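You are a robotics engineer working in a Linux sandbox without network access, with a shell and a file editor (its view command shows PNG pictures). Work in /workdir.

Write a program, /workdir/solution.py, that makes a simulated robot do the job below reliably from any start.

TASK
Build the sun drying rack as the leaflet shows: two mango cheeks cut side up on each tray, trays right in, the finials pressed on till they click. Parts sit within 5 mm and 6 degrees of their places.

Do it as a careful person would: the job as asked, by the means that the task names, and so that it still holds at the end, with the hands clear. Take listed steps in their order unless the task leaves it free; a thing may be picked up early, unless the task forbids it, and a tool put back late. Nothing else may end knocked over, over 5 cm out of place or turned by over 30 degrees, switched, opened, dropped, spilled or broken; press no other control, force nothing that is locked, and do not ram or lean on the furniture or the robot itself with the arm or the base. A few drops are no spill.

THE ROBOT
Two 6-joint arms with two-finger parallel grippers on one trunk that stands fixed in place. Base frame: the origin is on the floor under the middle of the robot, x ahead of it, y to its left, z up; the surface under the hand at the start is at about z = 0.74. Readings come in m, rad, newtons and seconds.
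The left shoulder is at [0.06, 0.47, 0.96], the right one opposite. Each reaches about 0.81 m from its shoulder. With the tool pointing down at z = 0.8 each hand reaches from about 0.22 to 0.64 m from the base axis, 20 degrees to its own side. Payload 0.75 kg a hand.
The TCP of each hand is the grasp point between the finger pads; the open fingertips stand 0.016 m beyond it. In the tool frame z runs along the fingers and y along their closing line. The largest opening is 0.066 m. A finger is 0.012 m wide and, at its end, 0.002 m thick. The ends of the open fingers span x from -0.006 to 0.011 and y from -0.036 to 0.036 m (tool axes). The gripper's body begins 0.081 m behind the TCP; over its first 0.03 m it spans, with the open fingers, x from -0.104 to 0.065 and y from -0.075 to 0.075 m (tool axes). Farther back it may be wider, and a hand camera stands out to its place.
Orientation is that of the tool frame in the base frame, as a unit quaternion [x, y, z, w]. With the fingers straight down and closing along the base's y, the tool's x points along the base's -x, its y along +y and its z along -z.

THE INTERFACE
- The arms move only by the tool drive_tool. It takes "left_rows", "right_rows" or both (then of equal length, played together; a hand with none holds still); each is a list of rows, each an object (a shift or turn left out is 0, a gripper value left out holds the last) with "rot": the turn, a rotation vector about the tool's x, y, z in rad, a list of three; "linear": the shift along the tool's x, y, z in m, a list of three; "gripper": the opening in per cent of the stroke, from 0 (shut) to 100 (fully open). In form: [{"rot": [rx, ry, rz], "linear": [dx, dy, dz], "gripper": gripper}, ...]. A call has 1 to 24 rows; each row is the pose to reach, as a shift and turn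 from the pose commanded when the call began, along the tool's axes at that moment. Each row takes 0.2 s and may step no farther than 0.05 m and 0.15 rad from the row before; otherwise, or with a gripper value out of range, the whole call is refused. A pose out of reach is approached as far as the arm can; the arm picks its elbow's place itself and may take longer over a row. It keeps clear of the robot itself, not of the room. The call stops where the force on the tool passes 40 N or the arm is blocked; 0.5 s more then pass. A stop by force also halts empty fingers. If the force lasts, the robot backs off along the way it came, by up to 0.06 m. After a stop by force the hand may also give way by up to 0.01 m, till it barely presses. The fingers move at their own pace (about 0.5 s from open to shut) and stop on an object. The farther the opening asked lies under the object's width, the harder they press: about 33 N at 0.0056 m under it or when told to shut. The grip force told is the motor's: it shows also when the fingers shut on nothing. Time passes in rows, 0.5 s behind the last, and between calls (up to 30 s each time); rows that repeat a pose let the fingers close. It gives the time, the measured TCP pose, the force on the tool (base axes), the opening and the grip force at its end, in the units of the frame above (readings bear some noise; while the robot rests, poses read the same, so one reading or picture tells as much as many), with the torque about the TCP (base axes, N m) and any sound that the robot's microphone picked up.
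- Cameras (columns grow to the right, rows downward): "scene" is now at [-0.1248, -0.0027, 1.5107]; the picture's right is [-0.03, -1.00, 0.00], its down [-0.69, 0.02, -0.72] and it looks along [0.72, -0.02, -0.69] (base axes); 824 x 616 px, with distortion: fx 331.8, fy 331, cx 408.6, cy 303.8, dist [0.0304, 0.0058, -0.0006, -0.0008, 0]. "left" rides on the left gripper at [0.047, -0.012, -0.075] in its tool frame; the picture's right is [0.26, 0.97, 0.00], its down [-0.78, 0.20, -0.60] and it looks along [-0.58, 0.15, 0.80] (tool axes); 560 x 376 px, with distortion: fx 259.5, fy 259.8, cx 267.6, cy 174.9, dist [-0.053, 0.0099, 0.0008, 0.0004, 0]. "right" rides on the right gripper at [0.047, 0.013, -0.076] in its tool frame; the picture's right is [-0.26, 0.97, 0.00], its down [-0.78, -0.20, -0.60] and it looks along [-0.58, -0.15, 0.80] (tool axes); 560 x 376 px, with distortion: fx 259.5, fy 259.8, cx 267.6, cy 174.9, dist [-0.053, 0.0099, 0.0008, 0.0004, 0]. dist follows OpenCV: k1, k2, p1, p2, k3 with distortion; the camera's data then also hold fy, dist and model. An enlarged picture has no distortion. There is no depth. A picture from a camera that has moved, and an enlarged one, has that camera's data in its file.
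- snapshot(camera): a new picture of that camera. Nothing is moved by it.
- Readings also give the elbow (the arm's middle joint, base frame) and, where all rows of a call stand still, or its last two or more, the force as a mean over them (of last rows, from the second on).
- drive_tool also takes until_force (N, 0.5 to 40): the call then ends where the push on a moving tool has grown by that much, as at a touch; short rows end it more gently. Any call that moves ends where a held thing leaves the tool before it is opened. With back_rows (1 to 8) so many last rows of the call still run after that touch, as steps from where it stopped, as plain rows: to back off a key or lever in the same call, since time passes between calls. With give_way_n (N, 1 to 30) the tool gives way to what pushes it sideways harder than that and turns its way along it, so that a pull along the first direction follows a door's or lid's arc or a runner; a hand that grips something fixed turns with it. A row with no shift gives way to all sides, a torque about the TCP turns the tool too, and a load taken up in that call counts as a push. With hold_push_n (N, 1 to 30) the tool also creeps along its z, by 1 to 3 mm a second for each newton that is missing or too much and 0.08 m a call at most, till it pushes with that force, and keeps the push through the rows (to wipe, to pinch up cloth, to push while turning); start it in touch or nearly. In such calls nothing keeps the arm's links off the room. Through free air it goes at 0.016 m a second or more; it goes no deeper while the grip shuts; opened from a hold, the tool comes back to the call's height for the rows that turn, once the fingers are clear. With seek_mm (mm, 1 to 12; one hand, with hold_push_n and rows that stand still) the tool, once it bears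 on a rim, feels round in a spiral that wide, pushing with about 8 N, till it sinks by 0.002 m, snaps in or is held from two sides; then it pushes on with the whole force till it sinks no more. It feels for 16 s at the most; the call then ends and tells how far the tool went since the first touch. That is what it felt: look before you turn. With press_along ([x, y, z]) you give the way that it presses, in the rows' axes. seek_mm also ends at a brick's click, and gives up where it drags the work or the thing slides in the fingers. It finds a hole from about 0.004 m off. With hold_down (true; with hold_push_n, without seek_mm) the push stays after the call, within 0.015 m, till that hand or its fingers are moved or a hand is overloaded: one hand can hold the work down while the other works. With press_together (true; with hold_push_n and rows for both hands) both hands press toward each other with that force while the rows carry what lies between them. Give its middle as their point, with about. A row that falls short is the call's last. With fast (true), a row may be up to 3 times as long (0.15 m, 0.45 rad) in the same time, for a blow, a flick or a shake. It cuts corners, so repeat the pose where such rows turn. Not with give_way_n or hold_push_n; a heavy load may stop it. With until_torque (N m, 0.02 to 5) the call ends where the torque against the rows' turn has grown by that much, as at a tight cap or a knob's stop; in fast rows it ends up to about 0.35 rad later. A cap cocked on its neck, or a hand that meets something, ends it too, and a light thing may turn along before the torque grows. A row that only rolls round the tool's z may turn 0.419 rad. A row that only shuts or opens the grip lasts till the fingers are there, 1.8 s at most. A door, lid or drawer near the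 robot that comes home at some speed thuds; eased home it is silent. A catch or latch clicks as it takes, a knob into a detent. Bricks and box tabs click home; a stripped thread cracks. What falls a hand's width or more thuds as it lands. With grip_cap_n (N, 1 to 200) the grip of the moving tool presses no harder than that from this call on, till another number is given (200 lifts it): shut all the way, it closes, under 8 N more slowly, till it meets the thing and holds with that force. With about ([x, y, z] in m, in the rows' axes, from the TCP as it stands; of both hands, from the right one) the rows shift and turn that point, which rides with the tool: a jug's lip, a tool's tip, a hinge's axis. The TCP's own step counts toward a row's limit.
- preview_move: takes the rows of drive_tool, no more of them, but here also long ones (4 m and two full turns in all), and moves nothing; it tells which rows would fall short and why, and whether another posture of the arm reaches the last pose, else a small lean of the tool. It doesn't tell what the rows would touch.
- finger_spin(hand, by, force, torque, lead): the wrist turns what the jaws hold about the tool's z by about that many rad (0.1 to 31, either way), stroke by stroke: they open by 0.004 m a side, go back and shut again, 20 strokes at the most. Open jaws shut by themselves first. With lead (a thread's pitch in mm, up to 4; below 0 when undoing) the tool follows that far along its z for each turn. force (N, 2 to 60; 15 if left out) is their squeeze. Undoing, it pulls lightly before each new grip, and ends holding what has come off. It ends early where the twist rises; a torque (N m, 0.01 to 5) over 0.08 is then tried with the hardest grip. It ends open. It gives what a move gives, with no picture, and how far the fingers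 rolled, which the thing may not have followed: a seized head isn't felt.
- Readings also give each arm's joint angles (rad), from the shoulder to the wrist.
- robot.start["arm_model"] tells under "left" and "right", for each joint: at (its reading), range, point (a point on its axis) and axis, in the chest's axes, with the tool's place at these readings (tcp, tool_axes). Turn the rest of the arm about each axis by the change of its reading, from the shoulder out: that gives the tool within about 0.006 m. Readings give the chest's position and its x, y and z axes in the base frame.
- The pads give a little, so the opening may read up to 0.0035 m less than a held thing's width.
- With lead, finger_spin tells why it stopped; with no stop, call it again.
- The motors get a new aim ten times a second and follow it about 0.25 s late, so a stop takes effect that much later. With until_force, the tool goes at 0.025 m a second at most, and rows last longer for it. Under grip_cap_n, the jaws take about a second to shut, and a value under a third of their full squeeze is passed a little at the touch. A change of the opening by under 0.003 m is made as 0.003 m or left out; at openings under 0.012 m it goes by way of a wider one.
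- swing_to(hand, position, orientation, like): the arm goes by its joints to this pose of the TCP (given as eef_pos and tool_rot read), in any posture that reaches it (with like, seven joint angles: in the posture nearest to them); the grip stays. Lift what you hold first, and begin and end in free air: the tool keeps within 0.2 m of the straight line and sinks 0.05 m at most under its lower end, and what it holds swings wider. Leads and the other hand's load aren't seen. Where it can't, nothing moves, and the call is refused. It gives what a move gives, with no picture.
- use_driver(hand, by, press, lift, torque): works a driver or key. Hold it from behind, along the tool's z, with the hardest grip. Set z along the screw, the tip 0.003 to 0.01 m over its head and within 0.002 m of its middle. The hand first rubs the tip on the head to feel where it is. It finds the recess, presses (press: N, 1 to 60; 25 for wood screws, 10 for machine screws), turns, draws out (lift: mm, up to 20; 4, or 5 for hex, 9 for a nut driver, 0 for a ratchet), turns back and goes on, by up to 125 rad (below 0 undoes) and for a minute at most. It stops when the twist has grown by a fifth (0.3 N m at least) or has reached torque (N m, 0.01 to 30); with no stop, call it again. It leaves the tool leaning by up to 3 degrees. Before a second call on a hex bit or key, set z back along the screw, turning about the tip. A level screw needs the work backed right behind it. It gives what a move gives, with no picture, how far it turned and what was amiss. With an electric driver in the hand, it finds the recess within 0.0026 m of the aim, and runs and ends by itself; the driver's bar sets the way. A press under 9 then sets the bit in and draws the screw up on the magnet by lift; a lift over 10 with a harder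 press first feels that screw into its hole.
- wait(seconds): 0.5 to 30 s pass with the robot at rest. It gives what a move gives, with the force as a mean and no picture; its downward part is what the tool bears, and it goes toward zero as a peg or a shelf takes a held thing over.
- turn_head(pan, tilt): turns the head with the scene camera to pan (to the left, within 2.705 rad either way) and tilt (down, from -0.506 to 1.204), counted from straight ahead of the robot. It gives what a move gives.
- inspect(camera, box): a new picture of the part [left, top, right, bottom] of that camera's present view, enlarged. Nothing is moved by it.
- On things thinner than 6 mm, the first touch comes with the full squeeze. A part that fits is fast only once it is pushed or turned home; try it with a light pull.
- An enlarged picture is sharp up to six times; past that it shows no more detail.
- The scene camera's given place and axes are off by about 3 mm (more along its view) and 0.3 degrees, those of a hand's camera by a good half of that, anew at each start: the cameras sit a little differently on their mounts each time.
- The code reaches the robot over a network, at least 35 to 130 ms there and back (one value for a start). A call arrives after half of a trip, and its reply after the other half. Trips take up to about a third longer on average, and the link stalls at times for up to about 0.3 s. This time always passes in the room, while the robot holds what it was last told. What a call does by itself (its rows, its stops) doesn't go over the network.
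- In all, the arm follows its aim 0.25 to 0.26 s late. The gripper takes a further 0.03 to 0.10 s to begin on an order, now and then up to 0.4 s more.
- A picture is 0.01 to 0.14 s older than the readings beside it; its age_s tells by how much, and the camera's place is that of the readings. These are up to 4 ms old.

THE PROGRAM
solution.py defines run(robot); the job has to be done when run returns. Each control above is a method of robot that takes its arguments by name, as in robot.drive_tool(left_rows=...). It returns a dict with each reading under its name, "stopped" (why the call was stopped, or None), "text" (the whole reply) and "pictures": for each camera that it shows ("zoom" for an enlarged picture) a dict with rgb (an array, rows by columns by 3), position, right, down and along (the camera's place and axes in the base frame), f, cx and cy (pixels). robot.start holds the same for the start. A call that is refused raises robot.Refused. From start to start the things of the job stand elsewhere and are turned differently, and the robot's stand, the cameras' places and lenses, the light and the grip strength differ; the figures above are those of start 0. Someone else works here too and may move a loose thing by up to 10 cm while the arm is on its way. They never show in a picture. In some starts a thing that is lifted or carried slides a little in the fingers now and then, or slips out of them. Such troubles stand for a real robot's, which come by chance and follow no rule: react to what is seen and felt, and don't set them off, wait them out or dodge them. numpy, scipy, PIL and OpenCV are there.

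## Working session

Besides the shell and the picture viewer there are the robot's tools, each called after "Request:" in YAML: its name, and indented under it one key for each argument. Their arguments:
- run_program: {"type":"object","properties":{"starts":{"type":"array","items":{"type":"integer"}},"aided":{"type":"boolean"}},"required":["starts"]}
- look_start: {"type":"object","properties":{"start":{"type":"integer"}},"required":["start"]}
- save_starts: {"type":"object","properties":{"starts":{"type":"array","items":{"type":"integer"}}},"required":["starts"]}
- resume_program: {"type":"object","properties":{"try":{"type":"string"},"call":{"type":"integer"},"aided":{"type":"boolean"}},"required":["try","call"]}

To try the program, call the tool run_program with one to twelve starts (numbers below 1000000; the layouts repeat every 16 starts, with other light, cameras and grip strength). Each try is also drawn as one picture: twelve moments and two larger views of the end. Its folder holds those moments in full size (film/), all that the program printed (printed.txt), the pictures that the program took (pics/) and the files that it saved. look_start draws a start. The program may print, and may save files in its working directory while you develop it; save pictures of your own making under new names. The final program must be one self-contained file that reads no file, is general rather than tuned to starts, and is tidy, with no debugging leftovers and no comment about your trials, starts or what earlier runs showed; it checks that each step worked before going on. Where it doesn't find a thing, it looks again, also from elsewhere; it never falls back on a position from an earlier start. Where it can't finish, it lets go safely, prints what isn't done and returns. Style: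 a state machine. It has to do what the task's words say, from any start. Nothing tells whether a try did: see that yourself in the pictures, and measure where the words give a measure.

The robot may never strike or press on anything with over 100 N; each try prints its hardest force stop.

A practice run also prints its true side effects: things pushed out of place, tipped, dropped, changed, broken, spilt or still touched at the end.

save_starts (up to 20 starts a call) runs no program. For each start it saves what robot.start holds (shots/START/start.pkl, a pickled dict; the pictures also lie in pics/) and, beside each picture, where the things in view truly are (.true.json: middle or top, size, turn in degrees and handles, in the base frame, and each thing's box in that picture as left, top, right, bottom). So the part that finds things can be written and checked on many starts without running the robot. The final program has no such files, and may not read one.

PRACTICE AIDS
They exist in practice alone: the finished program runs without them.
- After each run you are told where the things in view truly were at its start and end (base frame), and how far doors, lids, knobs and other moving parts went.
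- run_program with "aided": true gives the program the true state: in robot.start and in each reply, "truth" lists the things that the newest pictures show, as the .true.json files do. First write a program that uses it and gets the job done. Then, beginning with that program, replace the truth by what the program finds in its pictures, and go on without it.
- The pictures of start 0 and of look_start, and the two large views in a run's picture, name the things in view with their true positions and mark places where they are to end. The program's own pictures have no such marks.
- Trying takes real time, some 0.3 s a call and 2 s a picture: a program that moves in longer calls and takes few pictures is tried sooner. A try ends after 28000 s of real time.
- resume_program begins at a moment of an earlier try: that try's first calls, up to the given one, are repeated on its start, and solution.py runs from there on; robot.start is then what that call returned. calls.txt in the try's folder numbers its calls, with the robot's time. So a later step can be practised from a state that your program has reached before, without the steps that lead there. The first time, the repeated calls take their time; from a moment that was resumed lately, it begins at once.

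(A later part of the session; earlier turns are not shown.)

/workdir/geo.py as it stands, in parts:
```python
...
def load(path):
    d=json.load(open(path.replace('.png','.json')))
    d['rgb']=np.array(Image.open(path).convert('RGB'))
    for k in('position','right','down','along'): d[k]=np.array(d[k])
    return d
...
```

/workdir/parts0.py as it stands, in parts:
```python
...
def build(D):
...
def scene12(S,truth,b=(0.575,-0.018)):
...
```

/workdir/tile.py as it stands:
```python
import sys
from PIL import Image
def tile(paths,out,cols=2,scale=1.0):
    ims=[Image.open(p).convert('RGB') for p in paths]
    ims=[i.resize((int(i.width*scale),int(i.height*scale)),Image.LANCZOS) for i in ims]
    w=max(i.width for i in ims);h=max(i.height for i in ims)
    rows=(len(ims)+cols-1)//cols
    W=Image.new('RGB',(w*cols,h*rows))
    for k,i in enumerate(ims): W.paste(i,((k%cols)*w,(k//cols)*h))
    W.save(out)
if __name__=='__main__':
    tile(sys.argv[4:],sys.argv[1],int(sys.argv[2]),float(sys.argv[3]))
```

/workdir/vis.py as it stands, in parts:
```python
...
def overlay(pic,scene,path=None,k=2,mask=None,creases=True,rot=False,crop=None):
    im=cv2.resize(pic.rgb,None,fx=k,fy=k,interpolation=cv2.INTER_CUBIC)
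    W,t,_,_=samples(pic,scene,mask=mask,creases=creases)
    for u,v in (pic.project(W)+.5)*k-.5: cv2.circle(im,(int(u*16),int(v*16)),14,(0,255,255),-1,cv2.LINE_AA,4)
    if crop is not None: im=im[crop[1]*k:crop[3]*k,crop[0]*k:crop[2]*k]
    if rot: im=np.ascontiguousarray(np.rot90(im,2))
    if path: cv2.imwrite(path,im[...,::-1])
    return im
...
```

```bash
cd /workdir && ls runs/003_start12/pics runs/002_start12/pics; python3 -c "
import json
for r in ['002','003']:
    import glob
    for f in sorted(glob.glob(f'runs/{r}_start12/pics/*.json')):
        j=json.load(open(f)); print(f,j.get('position'),j.get('f'))
" | head -60
```

```text
runs/002_start12/pics:
000_left.json
000_left.png
000_right.json
000_right.png
000_scene.json
000_scene.png
003_scene.json
003_scene.png
004_zoom.json
004_zoom.png
005_zoom.json
005_zoom.png
006_zoom.json
006_zoom.png
007_zoom.json
007_zoom.png
008_zoom.json
008_zoom.png
009_zoom.json
009_zoom.png
010_zoom.json
010_zoom.png
011_zoom.json
011_zoom.png

runs/003_start12/pics:
000_left.json
000_left.png
000_right.json
000_right.png
000_scene.json
000_scene.png
003_zoom.json
003_zoom.png
006_zoom.json
006_zoom.png
008_zoom.json
008_zoom.png
013_left.json
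013_left.png
015_left.json
015_left.png
018_left.json
018_left.png
020_left.json
020_left.png
022_left.json
022_left.png
025_left.json
025_left.png
027_left.json
027_left.png
029_left.json
029_left.png
079_right.json
079_right.png
081_right.json
081_right.png
083_right.json
083_right.png
085_right.json
085_right.png
088_right.json
088_right.png
090_right.json
090_right.png
092_right.json
092_right.png
094_right.json
094_right.png
runs/002_start12/pics/000_left.json [0.2937, 0.0853, 1.0496] 259.5
runs/002_start12/pics/000_right.json [0.264, -0.1597, 1.1383] 259.5
runs/002_start12/pics/000_scene.json [-0.129, -0.005, 1.5039] 427.6
runs/002_start12/pics/003_scene.json [-0.129, -0.005, 1.5039] 427.6
runs/002_start12/pics/004_zoom.json [-0.129, -0.005, 1.5039] 1765.3
runs/002_start12/pics/005_zoom.json [-0.129, -0.005, 1.5039] 3534.9
runs/002_start12/pics/006_zoom.json [-0.129, -0.005, 1.5039] 3532.0
runs/002_start12/pics/007_zoom.json [-0.129, -0.005, 1.5039] 3532.0
runs/002_start12/pics/008_zoom.json [-0.129, -0.005, 1.5039] 3526.3
runs/002_start12/pics/009_zoom.json [-0.129, -0.005, 1.5039] 2204.2
runs/002_start12/pics/010_zoom.json [-0.129, -0.005, 1.5039] 2183.0
runs/002_start12/pics/011_zoom.json [-0.129, -0.005, 1.5039] 2181.6
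runs/003_start12/pics/000_left.json [0.2937, 0.0853, 1.0496] 259.5
runs/003_start12/pics/000_right.json [0.264, -0.1597, 1.1383] 259.5
runs/003_start12/pics/000_scene.json [-0.129, -0.005, 1.5039] 427.6
runs/003_start12/pics/003_zoom.json [-0.129, -0.005, 1.5039] 1593.6
runs/003_start12/pics/006_zoom.json [-0.129, -0.005, 1.5039] 1593.6
runs/003_start12/pics/008_zoom.json [-0.129, -0.005, 1.5039] 1593.6
runs/003_start12/pics/013_left.json [0.3517, 0.0086, 0.9822] 259.5
runs/003_start12/pics/015_left.json [0.3699, 0.0044, 0.9193] 259.5
runs/003_start12/pics/018_left.json [0.3779, 0.0065, 1.02] 259.5
runs/003_start12/pics/020_left.json [0.3471, 0.1289, 0.929] 259.5
runs/003_start12/pics/022_left.json [0.3424, -0.0795, 0.9684] 259.5
runs/003_start12/pics/025_left.json [0.312, 0.0185, 0.796] 259.5
runs/003_start12/pics/027_left.json [0.2901, 0.2144, 0.9403] 259.5
runs/003_start12/pics/029_left.json [0.3222, 0.315, 0.9435] 259.5
runs/003_start12/pics/079_right.json [0.3729, 0.0012, 1.0041] 259.5
runs/003_start12/pics/081_right.json [0.3724, 0.0007, 0.9192] 259.5
runs/003_start12/pics/083_right.json [0.3814, 0.0026, 0.9623] 259.5
runs/003_start12/pics/085_right.json [0.3423, -0.1245, 0.872] 259.5
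runs/003_start12/pics/088_right.json [0.3427, 0.0847, 0.9159] 259.5
runs/003_start12/pics/090_right.json [0.3001, 0.0003, 0.7804] 259.5
runs/003_start12/pics/092_right.json [0.2878, -0.2116, 0.8891] 259.5
runs/003_start12/pics/094_right.json [0.3217, -0.3102, 0.8897] 259.5
```

View /workdir/pics/sheet0.png

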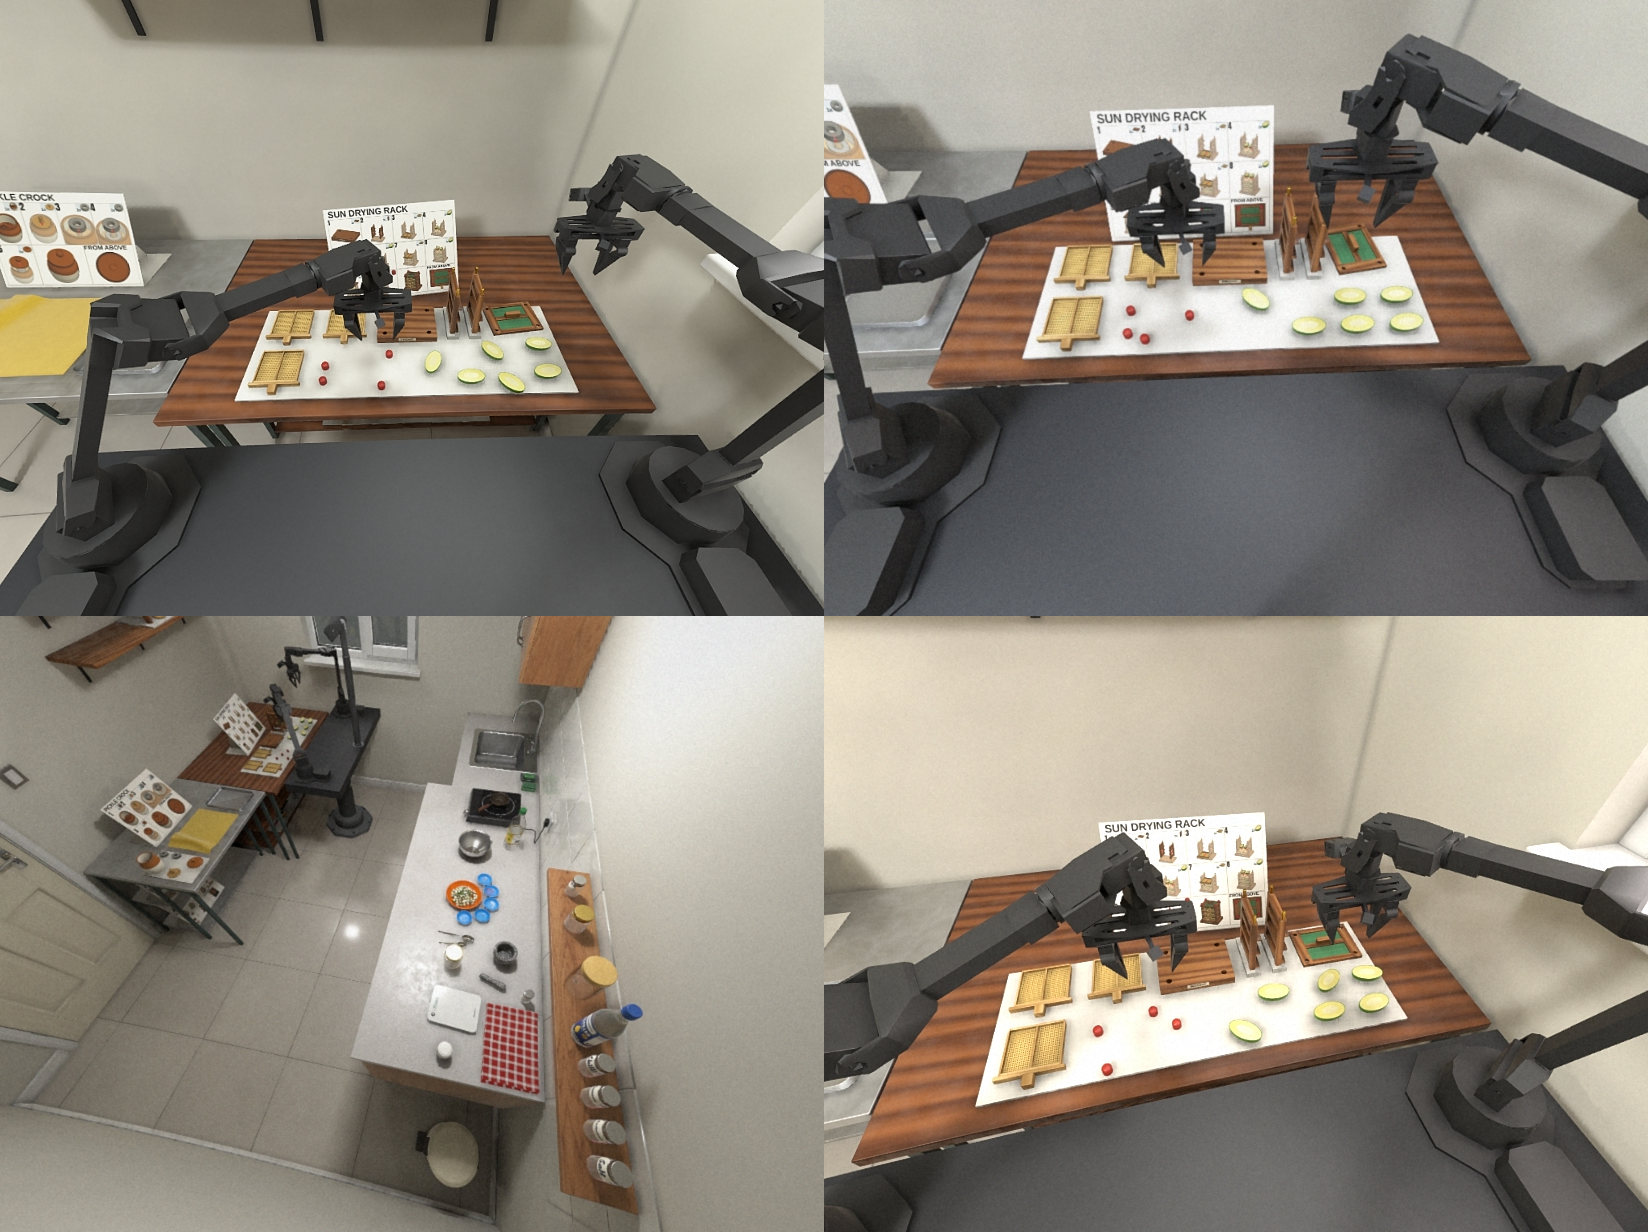

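```bash
cd /workdir && python3 tile.py pics/a.png 2 1.5 pics/v_ladFz.png pics/v_ladRz.png pics/v_ladLz.png pics/v_basez.png pics/v_traySz.png pics/v_roofFz.png
```

```text
(no output)
```

View /workdir/pics/a.png

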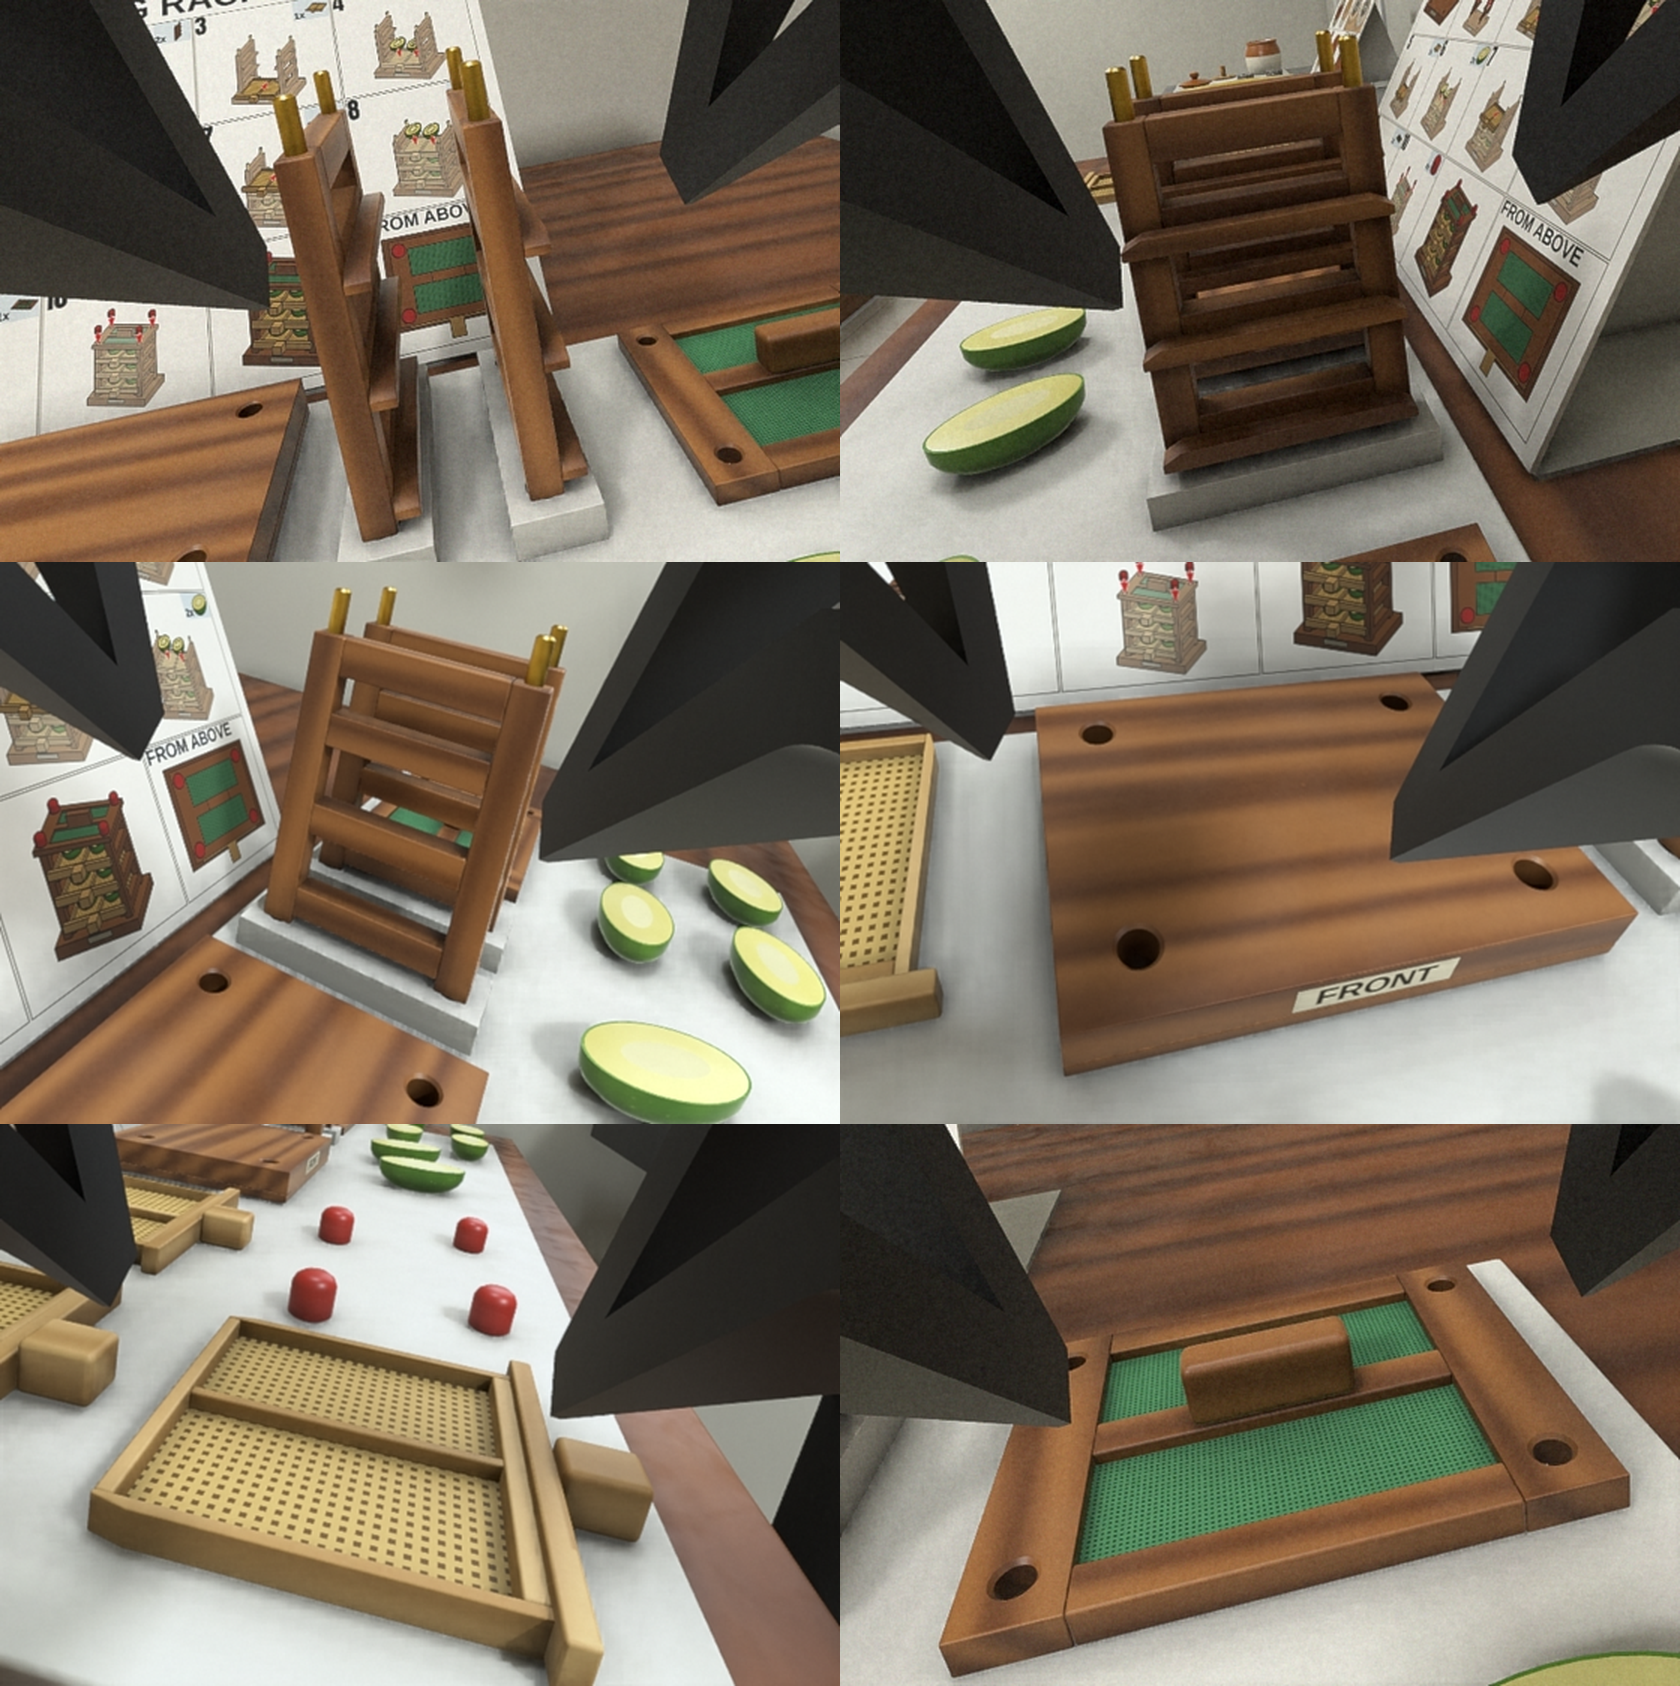

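View /workdir/runs/003_start12/pics/008_zoom.png

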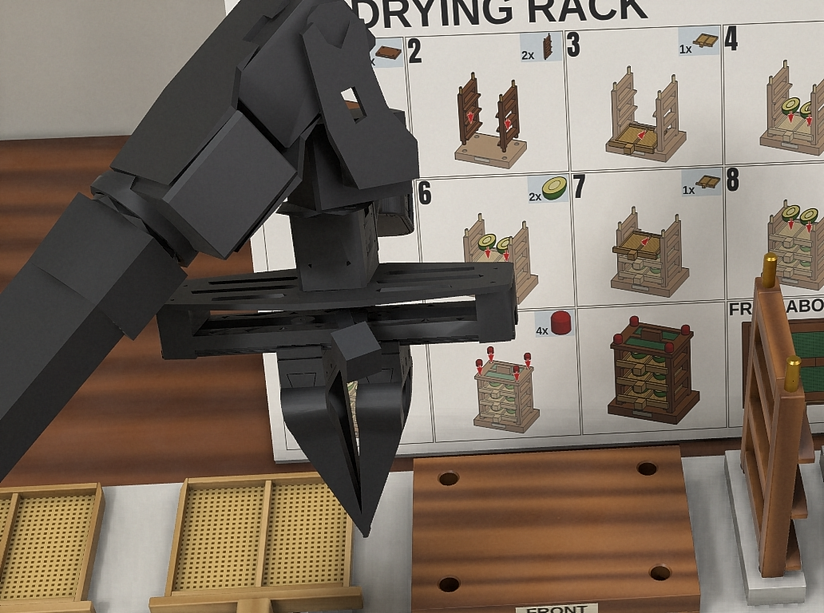

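```bash
cd /workdir && python3 -c "
import json,pickle,numpy as np
for s in range(16):
    T={}
    th=json.load(open(f'shots/{s}/pics/000_scene.true.json'))['things']
    L=[t['centre'] for t in th if 'ladder' in t['name']]
    bx=L[0][0]; by=max(l[1] for l in L)+.139
    f=lambda n:[(round(t['centre'][0]-bx,3),round(t['centre'][1]-by,3),int(t['yaw']+90)) for t in th if n in t['name']]
    st=pickle.load(open(f'shots/{s}/start.pkl','rb'))
    print(s,bx,round(by,3),len(th),'tray',f('tray'),'roof',f('roof'),np.round(st['left_eef_pos'],2),np.round(st['right_eef_pos'],2))
"; cat t4.py t6.py; python3 -c "
import pickle
st=pickle.load(open('/workdir/shots/0/start.pkl','rb')); print(st.keys()); print([ (j['range']) for j in st['arm_model']['left']['joints']] if 'joints' in st['arm_model']['left'] else st['arm_model']['left'])"
```

```text
0 0.575 -0.018 16 tray [(-0.002, 0.186, 0), (-0.002, 0.351, 0), (-0.164, 0.351, 0)] roof [(0.018, -0.33, 187)] [0.35 0.05 0.97] [ 0.42 -0.38  1.08]
1 0.525 -0.018 16 tray [(-0.002, 0.186, 0), (-0.002, 0.351, 0), (-0.164, 0.351, 0)] roof [(0.034, -0.31, 99)] [0.35 0.07 0.97] [ 0.3  -0.19  1.1 ]
2 0.575 -0.018 16 tray [(-0.003, 0.186, 0), (-0.003, 0.351, 0), (-0.165, 0.351, 0)] roof [(0.034, -0.32, -65)] [0.35 0.05 1.  ] [ 0.33 -0.26  1.11]
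3 0.525 -0.068 16 tray [(-0.002, 0.186, 0), (-0.002, 0.351, 0), (-0.164, 0.351, 0)] roof [(0.0, -0.341, 0)] [0.29 0.02 1.05] [ 0.31 -0.33  1.02]
4 0.525 -0.068 16 tray [(-0.002, 0.186, 0), (-0.002, 0.351, 0), (-0.164, 0.351, 0)] roof [(0.033, -0.32, 189)] [0.35 0.04 1.  ] [ 0.34 -0.36  1.  ]
5 0.625 -0.068 16 tray [(-0.002, 0.186, 0), (-0.002, 0.351, 0), (-0.164, 0.351, 0)] roof [(0.037, -0.343, -67)] [0.35 0.06 1.02] [ 0.39 -0.34  1.01]
6 0.575 -0.018 16 tray [(-0.002, 0.186, 0), (-0.002, 0.351, 0), (-0.177, 0.345, 74)] roof [(0.028, -0.322, -59)] [0.29 0.05 1.05] [ 0.36 -0.26  1.04]
7 0.575 -0.018 16 tray [(-0.002, 0.186, 0), (-0.002, 0.351, 0), (-0.164, 0.351, 0)] roof [(0.021, -0.339, 87)] [0.35 0.07 0.97] [ 0.45 -0.28  1.  ]
8 0.575 -0.018 16 tray [(-0.003, 0.186, 0), (-0.003, 0.351, 0), (-0.165, 0.351, 0)] roof [(0.0, -0.341, 0)] [0.34 0.1  1.02] [ 0.34 -0.24  1.05]
9 0.575 -0.018 16 tray [(-0.002, 0.186, 0), (-0.002, 0.351, 0), (-0.164, 0.351, 0)] roof [(0.0, -0.341, 0)] [0.34 0.1  1.03] [ 0.43 -0.31  1.03]
10 0.575 -0.068 16 tray [(-0.002, 0.186, 0), (-0.002, 0.351, 0), (-0.164, 0.351, 0)] roof [(0.01, -0.349, 134)] [0.29 0.   1.05] [ 0.35 -0.29  1.11]
11 0.575 -0.018 16 tray [(-0.002, 0.186, 0), (-0.002, 0.351, 0), (-0.164, 0.351, 0)] roof [(0.059, -0.349, 107)] [0.34 0.08 0.97] [ 0.31 -0.28  1.1 ]
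12 0.575 -0.018 16 tray [(-0.002, 0.186, 0), (-0.002, 0.351, 0), (-0.164, 0.351, 0)] roof [(0.0, -0.341, 0)] [0.34 0.1  0.97] [ 0.31 -0.17  1.06]
13 0.525 -0.068 16 tray [(-0.002, 0.186, 0), (0.035, 0.349, 106), (-0.164, 0.351, 0)] roof [(0.059, -0.323, 194)] [ 0.35 -0.    0.97] [ 0.42 -0.37  1.04]
14 0.525 -0.068 16 tray [(-0.002, 0.186, 0), (-0.002, 0.351, 0), (-0.194, 0.341, 79)] roof [(0.039, -0.328, 110)] [ 0.35 -0.01  0.97] [ 0.37 -0.4   1.01]
15 0.525 -0.068 16 tray [(-0.002, 0.186, 0), (-0.002, 0.351, 0), (-0.164, 0.351, 0)] roof [(0.049, -0.34, -28)] [0.35 0.04 1.02] [ 0.33 -0.32  1.05]
from parts0 import *
import pickle,json,sys
from scipy.optimize import least_squares
D.update(bx=.066,by=.088,l1=.0295,ls=.0438,ru=.008,rd=.0095,rt=.0068,th=.012,tbh=.0145,k1=.016,tfw=.007,tb=.069,rr=.005,rbx=.046,rby=.052,mx0=.3305,mx1=.645,my1=.421,hox=.062,hoy=.018,hoc=-.002,ca=.0208,cb=.0365)
S=build(D); out={}
for st in(12,3,8):
    truth=json.load(open(f'shots/{st}/pics/000_scene.true.json'))['things']
    s=sorted([t['centre'] for t in truth if t['name']=='ladder side'],key=lambda c:-c[1])[0]
    sc=scene12(S,truth,(s[0],s[1]+.139))
    L,M=pickle.load(open(f'runs/005_start{st}/log.pkl','rb'))
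    LM={k:np.array([t['centre'][:2]+[z] for t in truth if t['name'].endswith(k)]) for k,z in(('finial',.758),('cheek',.77))}
    for h in('right','left'):
        obs=[];ps=[]
        for l in L:
            if l['cam']!=h: continue
            p=Picture(l['pic']); m=finger_mask(p,h,l['read'][h+'_opening']); ps.append((p,m,l))
            for k,c,a,uv,sol in blobs(p,m):
                d=np.linalg.norm(LM[k][:,:2]-c,axis=1)
                if d.min()<.035 and (200<a<1500 if k=='finial' else 1500<a<4000): obs.append((len(ps)-1,LM[k][d.argmin()],uv))
        def cam(i,x):
            p=ps[i][0]; q=ik(h,p.given@inv(MOUNT[h])); return fk(h,q+x[:6])@twist(x[6:])@MOUNT[h]
        def res(x):
            C=[inv(cam(i,x)) for i in range(len(ps))]
            return np.r_[np.concatenate([ps[i][0].pixels(apply(C[i],X))-uv for i,X,uv in obs]),x/np.array([.03]*6+[.003]*3+[.02]*3)]
        r=least_squares(res,np.zeros(12),loss='cauchy',f_scale=2)
        print(st,h,len(obs),'med px',np.median(np.abs(r.fun[:-12])).round(2),np.degrees(r.x[:6]).round(1),(r.x[6:9]*1e3).round(1),np.degrees(r.x[9:]).round(1))
        rng=np.random.default_rng(0); o=[]
        for i,(p,m,l) in enumerate(ps):
            T0=cam(i,r.x); best=None
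            for k in range(6):
                p.T=T0@twist(np.r_[rng.normal(0,.002,3),rng.normal(0,.008,3)]*(k>0)); s=refine_cam(p,sc,m,reaches=(6,6,4,3,2,2),prior=(.003,.02))
                if best is None or s[0]>best[0][0]: best=(s,p.T.copy())
            p.T=best[1]; o.append((p,m,l,best[0]))
        print([round(x[3][0],2) for x in o]); out[st,h]=(o,sc,truth)
pickle.dump(out,open('cal1.pkl','wb'))
from parts0 import *
import pickle,json
G,D=pickle.load(open('views2.pkl','rb')); g={t:ps for t,ps in G}
truth=json.load(open('shots/12/pics/000_scene.true.json'))['things']
X={'right':np.r_[np.radians([.4,.5,-.3,.4,-.3,-1.9]),.0014,-.0028,-.0016,np.radians([-.4,-.2,-.7])],'left':np.r_[np.radians([.8,-.1,-.4,-.4,3.1,2.]),.0045,.0005,.0017,np.radians([.1,-.6,.7])]}
def M(tag,c2,off,pts,val,ax,org):
    p=g[tag][1][0]; uv=[((c2*2-.5-(x-off[0]))/2-.5,(750-.5-(y-off[1]))/2-.5) for x,y in pts]
    print(tag,ax,((p.on_plane(uv,val,ax)-org)*1e3).round(1).tolist())
o=np.array([.411,.333,.748])
M('trayS',520,(840,750),[(897,1300),(877,1290),(1484,1466),(1490,1497),(1612,1305),(1520,1293)],.748,2,o)
M('trayS',520,(840,750),[(903,1253),(1497,1413),(897,1300),(1484,1466)],.333+.0565,1,o)
M('trayS',520,(840,750),[(1507,1446),(1563,1455),(1490,1497)],.333+.065,1,o)
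M('trayS',520,(840,750),[(1437,1067),(1467,1071)],.333-.065,1,o)
M('trayS',520,(840,750),[(1521,1233),(1631,1247),(1612,1305),(1520,1293)],.333+.010,1,o)
M('trayS',520,(840,750),[(1013,1113),(1428,1205),(1008,1130),(1425,1227)],.333+.002,1,o)
M('trayS',520,(840,750),[(1079,1015),(1418,1092),(1075,1036),(1415,1116)],.333-.052,1,o)
M('trayS',520,(840,750),[(881,1241),(1066,1007),(930,1241),(1455,1380),(1079,1015),(1418,1092)],.761,2,o)
o=np.array([.573,.168,.748])
M('trayF',440,(0,750),[(27,1242),(797,1437),(302,1447),(427,1472)],.748,2,o)
M('trayF',440,(0,750),[(27,1182),(809,1381),(27,1242),(797,1437)],.573-.0495,0,o)
M('trayF',440,(0,750),[(312,1355),(441,1375),(302,1447),(427,1472)],.573-.0695,0,o)
M('trayF',440,(0,750),[(231,960),(90,1168),(113,1170),(712,1307),(729,1329),(412,1006),(423,1008)],.761,2,o)
o=np.array([.575,-.217,.75])
M('ladRF',560,(0,0),[(388,378),(399,391),(407,372),(428,351),(430,380),(716,262),(700,252),(703,272),(424,553),(435,566),(462,528),(467,555),(733,401),(717,390),(455,718),(466,735),(490,690),(497,712)],-.217-.017,1,o)
M('ladL',520,(840,0),[(1042,560),(1325,708),(1411,682),(1040,502)],.768,2,np.zeros(3))
M('ladRF',560,(0,0),[(280,532),(194,444),(248,578),(141,450)],.768,2,np.zeros(3))
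dict_keys(['stopped', 'text', 't', 'left_eef_pos', 'left_tool_rot', 'left_wrist_force', 'left_torque', 'left_opening', 'left_gripper_force', 'left_joint angles', 'left_elbow', 'right_eef_pos', 'right_tool_rot', 'right_wrist_force', 'right_torque', 'right_opening', 'right_gripper_force', 'right_joint angles', 'right_elbow', 'chest position', 'chest axes', 'head pan, tilt', 'pictures', 'arm_model'])
{'at': [0.96307, 0.56461, 0.0, 1.03568, 0.00122, 1.55561, 0.95993], 'range': [[-3.05433, 3.05433], [-1.81514, 1.22173], [0.0, 0.0], [0.03491, 3.10669], [-3.05433, 3.05433], [-1.8326, 2.19911], [-3.05433, 3.05433]], 'point': [[0.06, 0.47, -0.048], [0.06, 0.47, 0.0], [0.06, 0.47, 0.0], [0.1804, 0.2969, 0.2216], [0.2945, 0.1328, 0.2157], [0.3516, 0.0507, 0.2127], [0.3506, 0.0519, 0.108]], 'axis': [[0.0, 0.0, -1.0], [0.8209, 0.571, 0.0], [0.0, 0.0, 0.0], [0.8209, 0.571, 0.0], [-0.5708, 0.8206, 0.0294], [0.8209, 0.571, -0.0013], [0.0092, -0.011, 0.9999]], 'slides': [False, False, False, False, False, False, False], 'tcp': [0.3498, 0.0529, 0.013], 'tool_axes': [[-1.0, 0.0023, 0.0085], [0.0024, 0.9999, 0.011], [-0.0084, 0.011, -0.9999]]}
```

```bash
cd /workdir
python3 -c "
from parts0 import *
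import pickle,json
G,D=pickle.load(open('views2.pkl','rb')); g={t:ps for t,ps in G[:13]}
print([t for t,_ in G[:14]]); print({k:round(float(D[k])*1e3,1) for k in D})
truth=json.load(open('shots/12/pics/000_scene.true.json'))['things']
sc=scene12(build(D),truth)
ims=[overlay(g[t][1][0],sc,k=2,rot=True)[:750] for t in('base','ladL','ladRF','trayS')]
cv2.imwrite('pics/a.png',np.vstack([np.hstack(ims[:2]),np.hstack(ims[2:])])[...,::-1])
"
```

```text
['ladR', 'ladRF', 'ladF', 'roofT', 'roofF', 'cheekF', 'ladL', 'trayT', 'trayF', 'trayS', 'fin', 'base', 'scene', 'left']
{'bx': 65.8, 'by': 87.8, 'bh': 22.5, 'hx': 46.0, 'hy': 64.9, 'hr': 5.5, 'px': 7.8, 'py': 7.0, 'z0': 16.0, 'z1': 163.2, 'pr': 3.5, 'l1': 27.1, 'ls': 46.0, 'lt': 7.4, 'lw': 16.8, 'ru': 8.4, 'rd': 7.3, 'rt': 7.1, 'tr': 17.5, 'lx': 50.0, 'hox': 61.9, 'hoy': 17.9, 'hoh': 15.4, 'hoc': -2.0, 'rx': 59.6, 'ry': 77.9, 'rh': 9.1, 'rr': 4.6, 'rbx': 45.8, 'rby': 51.9, 'rmx': 7.5, 'khx': 6.4, 'khy': 23.7, 'ty': 56.8, 'tb': 69.1, 'tf': -36.8, 'tbf': -45.3, 'th': 9.9, 'tbh': 13.1, 'tw': 3.9, 'ky': 9.9, 'k0': 0.1, 'k1': 17.5, 'td': 1.6, 'tdh': 7.9, 'tfl': 3.0, 'tfw': 6.1, 'mx0': 330.4, 'mx1': 648.9, 'my0': -456.1, 'my1': 422.6, 'ca': 20.7, 'cb': 36.6, 'fr': 9.6, 'ox': -4.0, 'oy': 0.7}
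```

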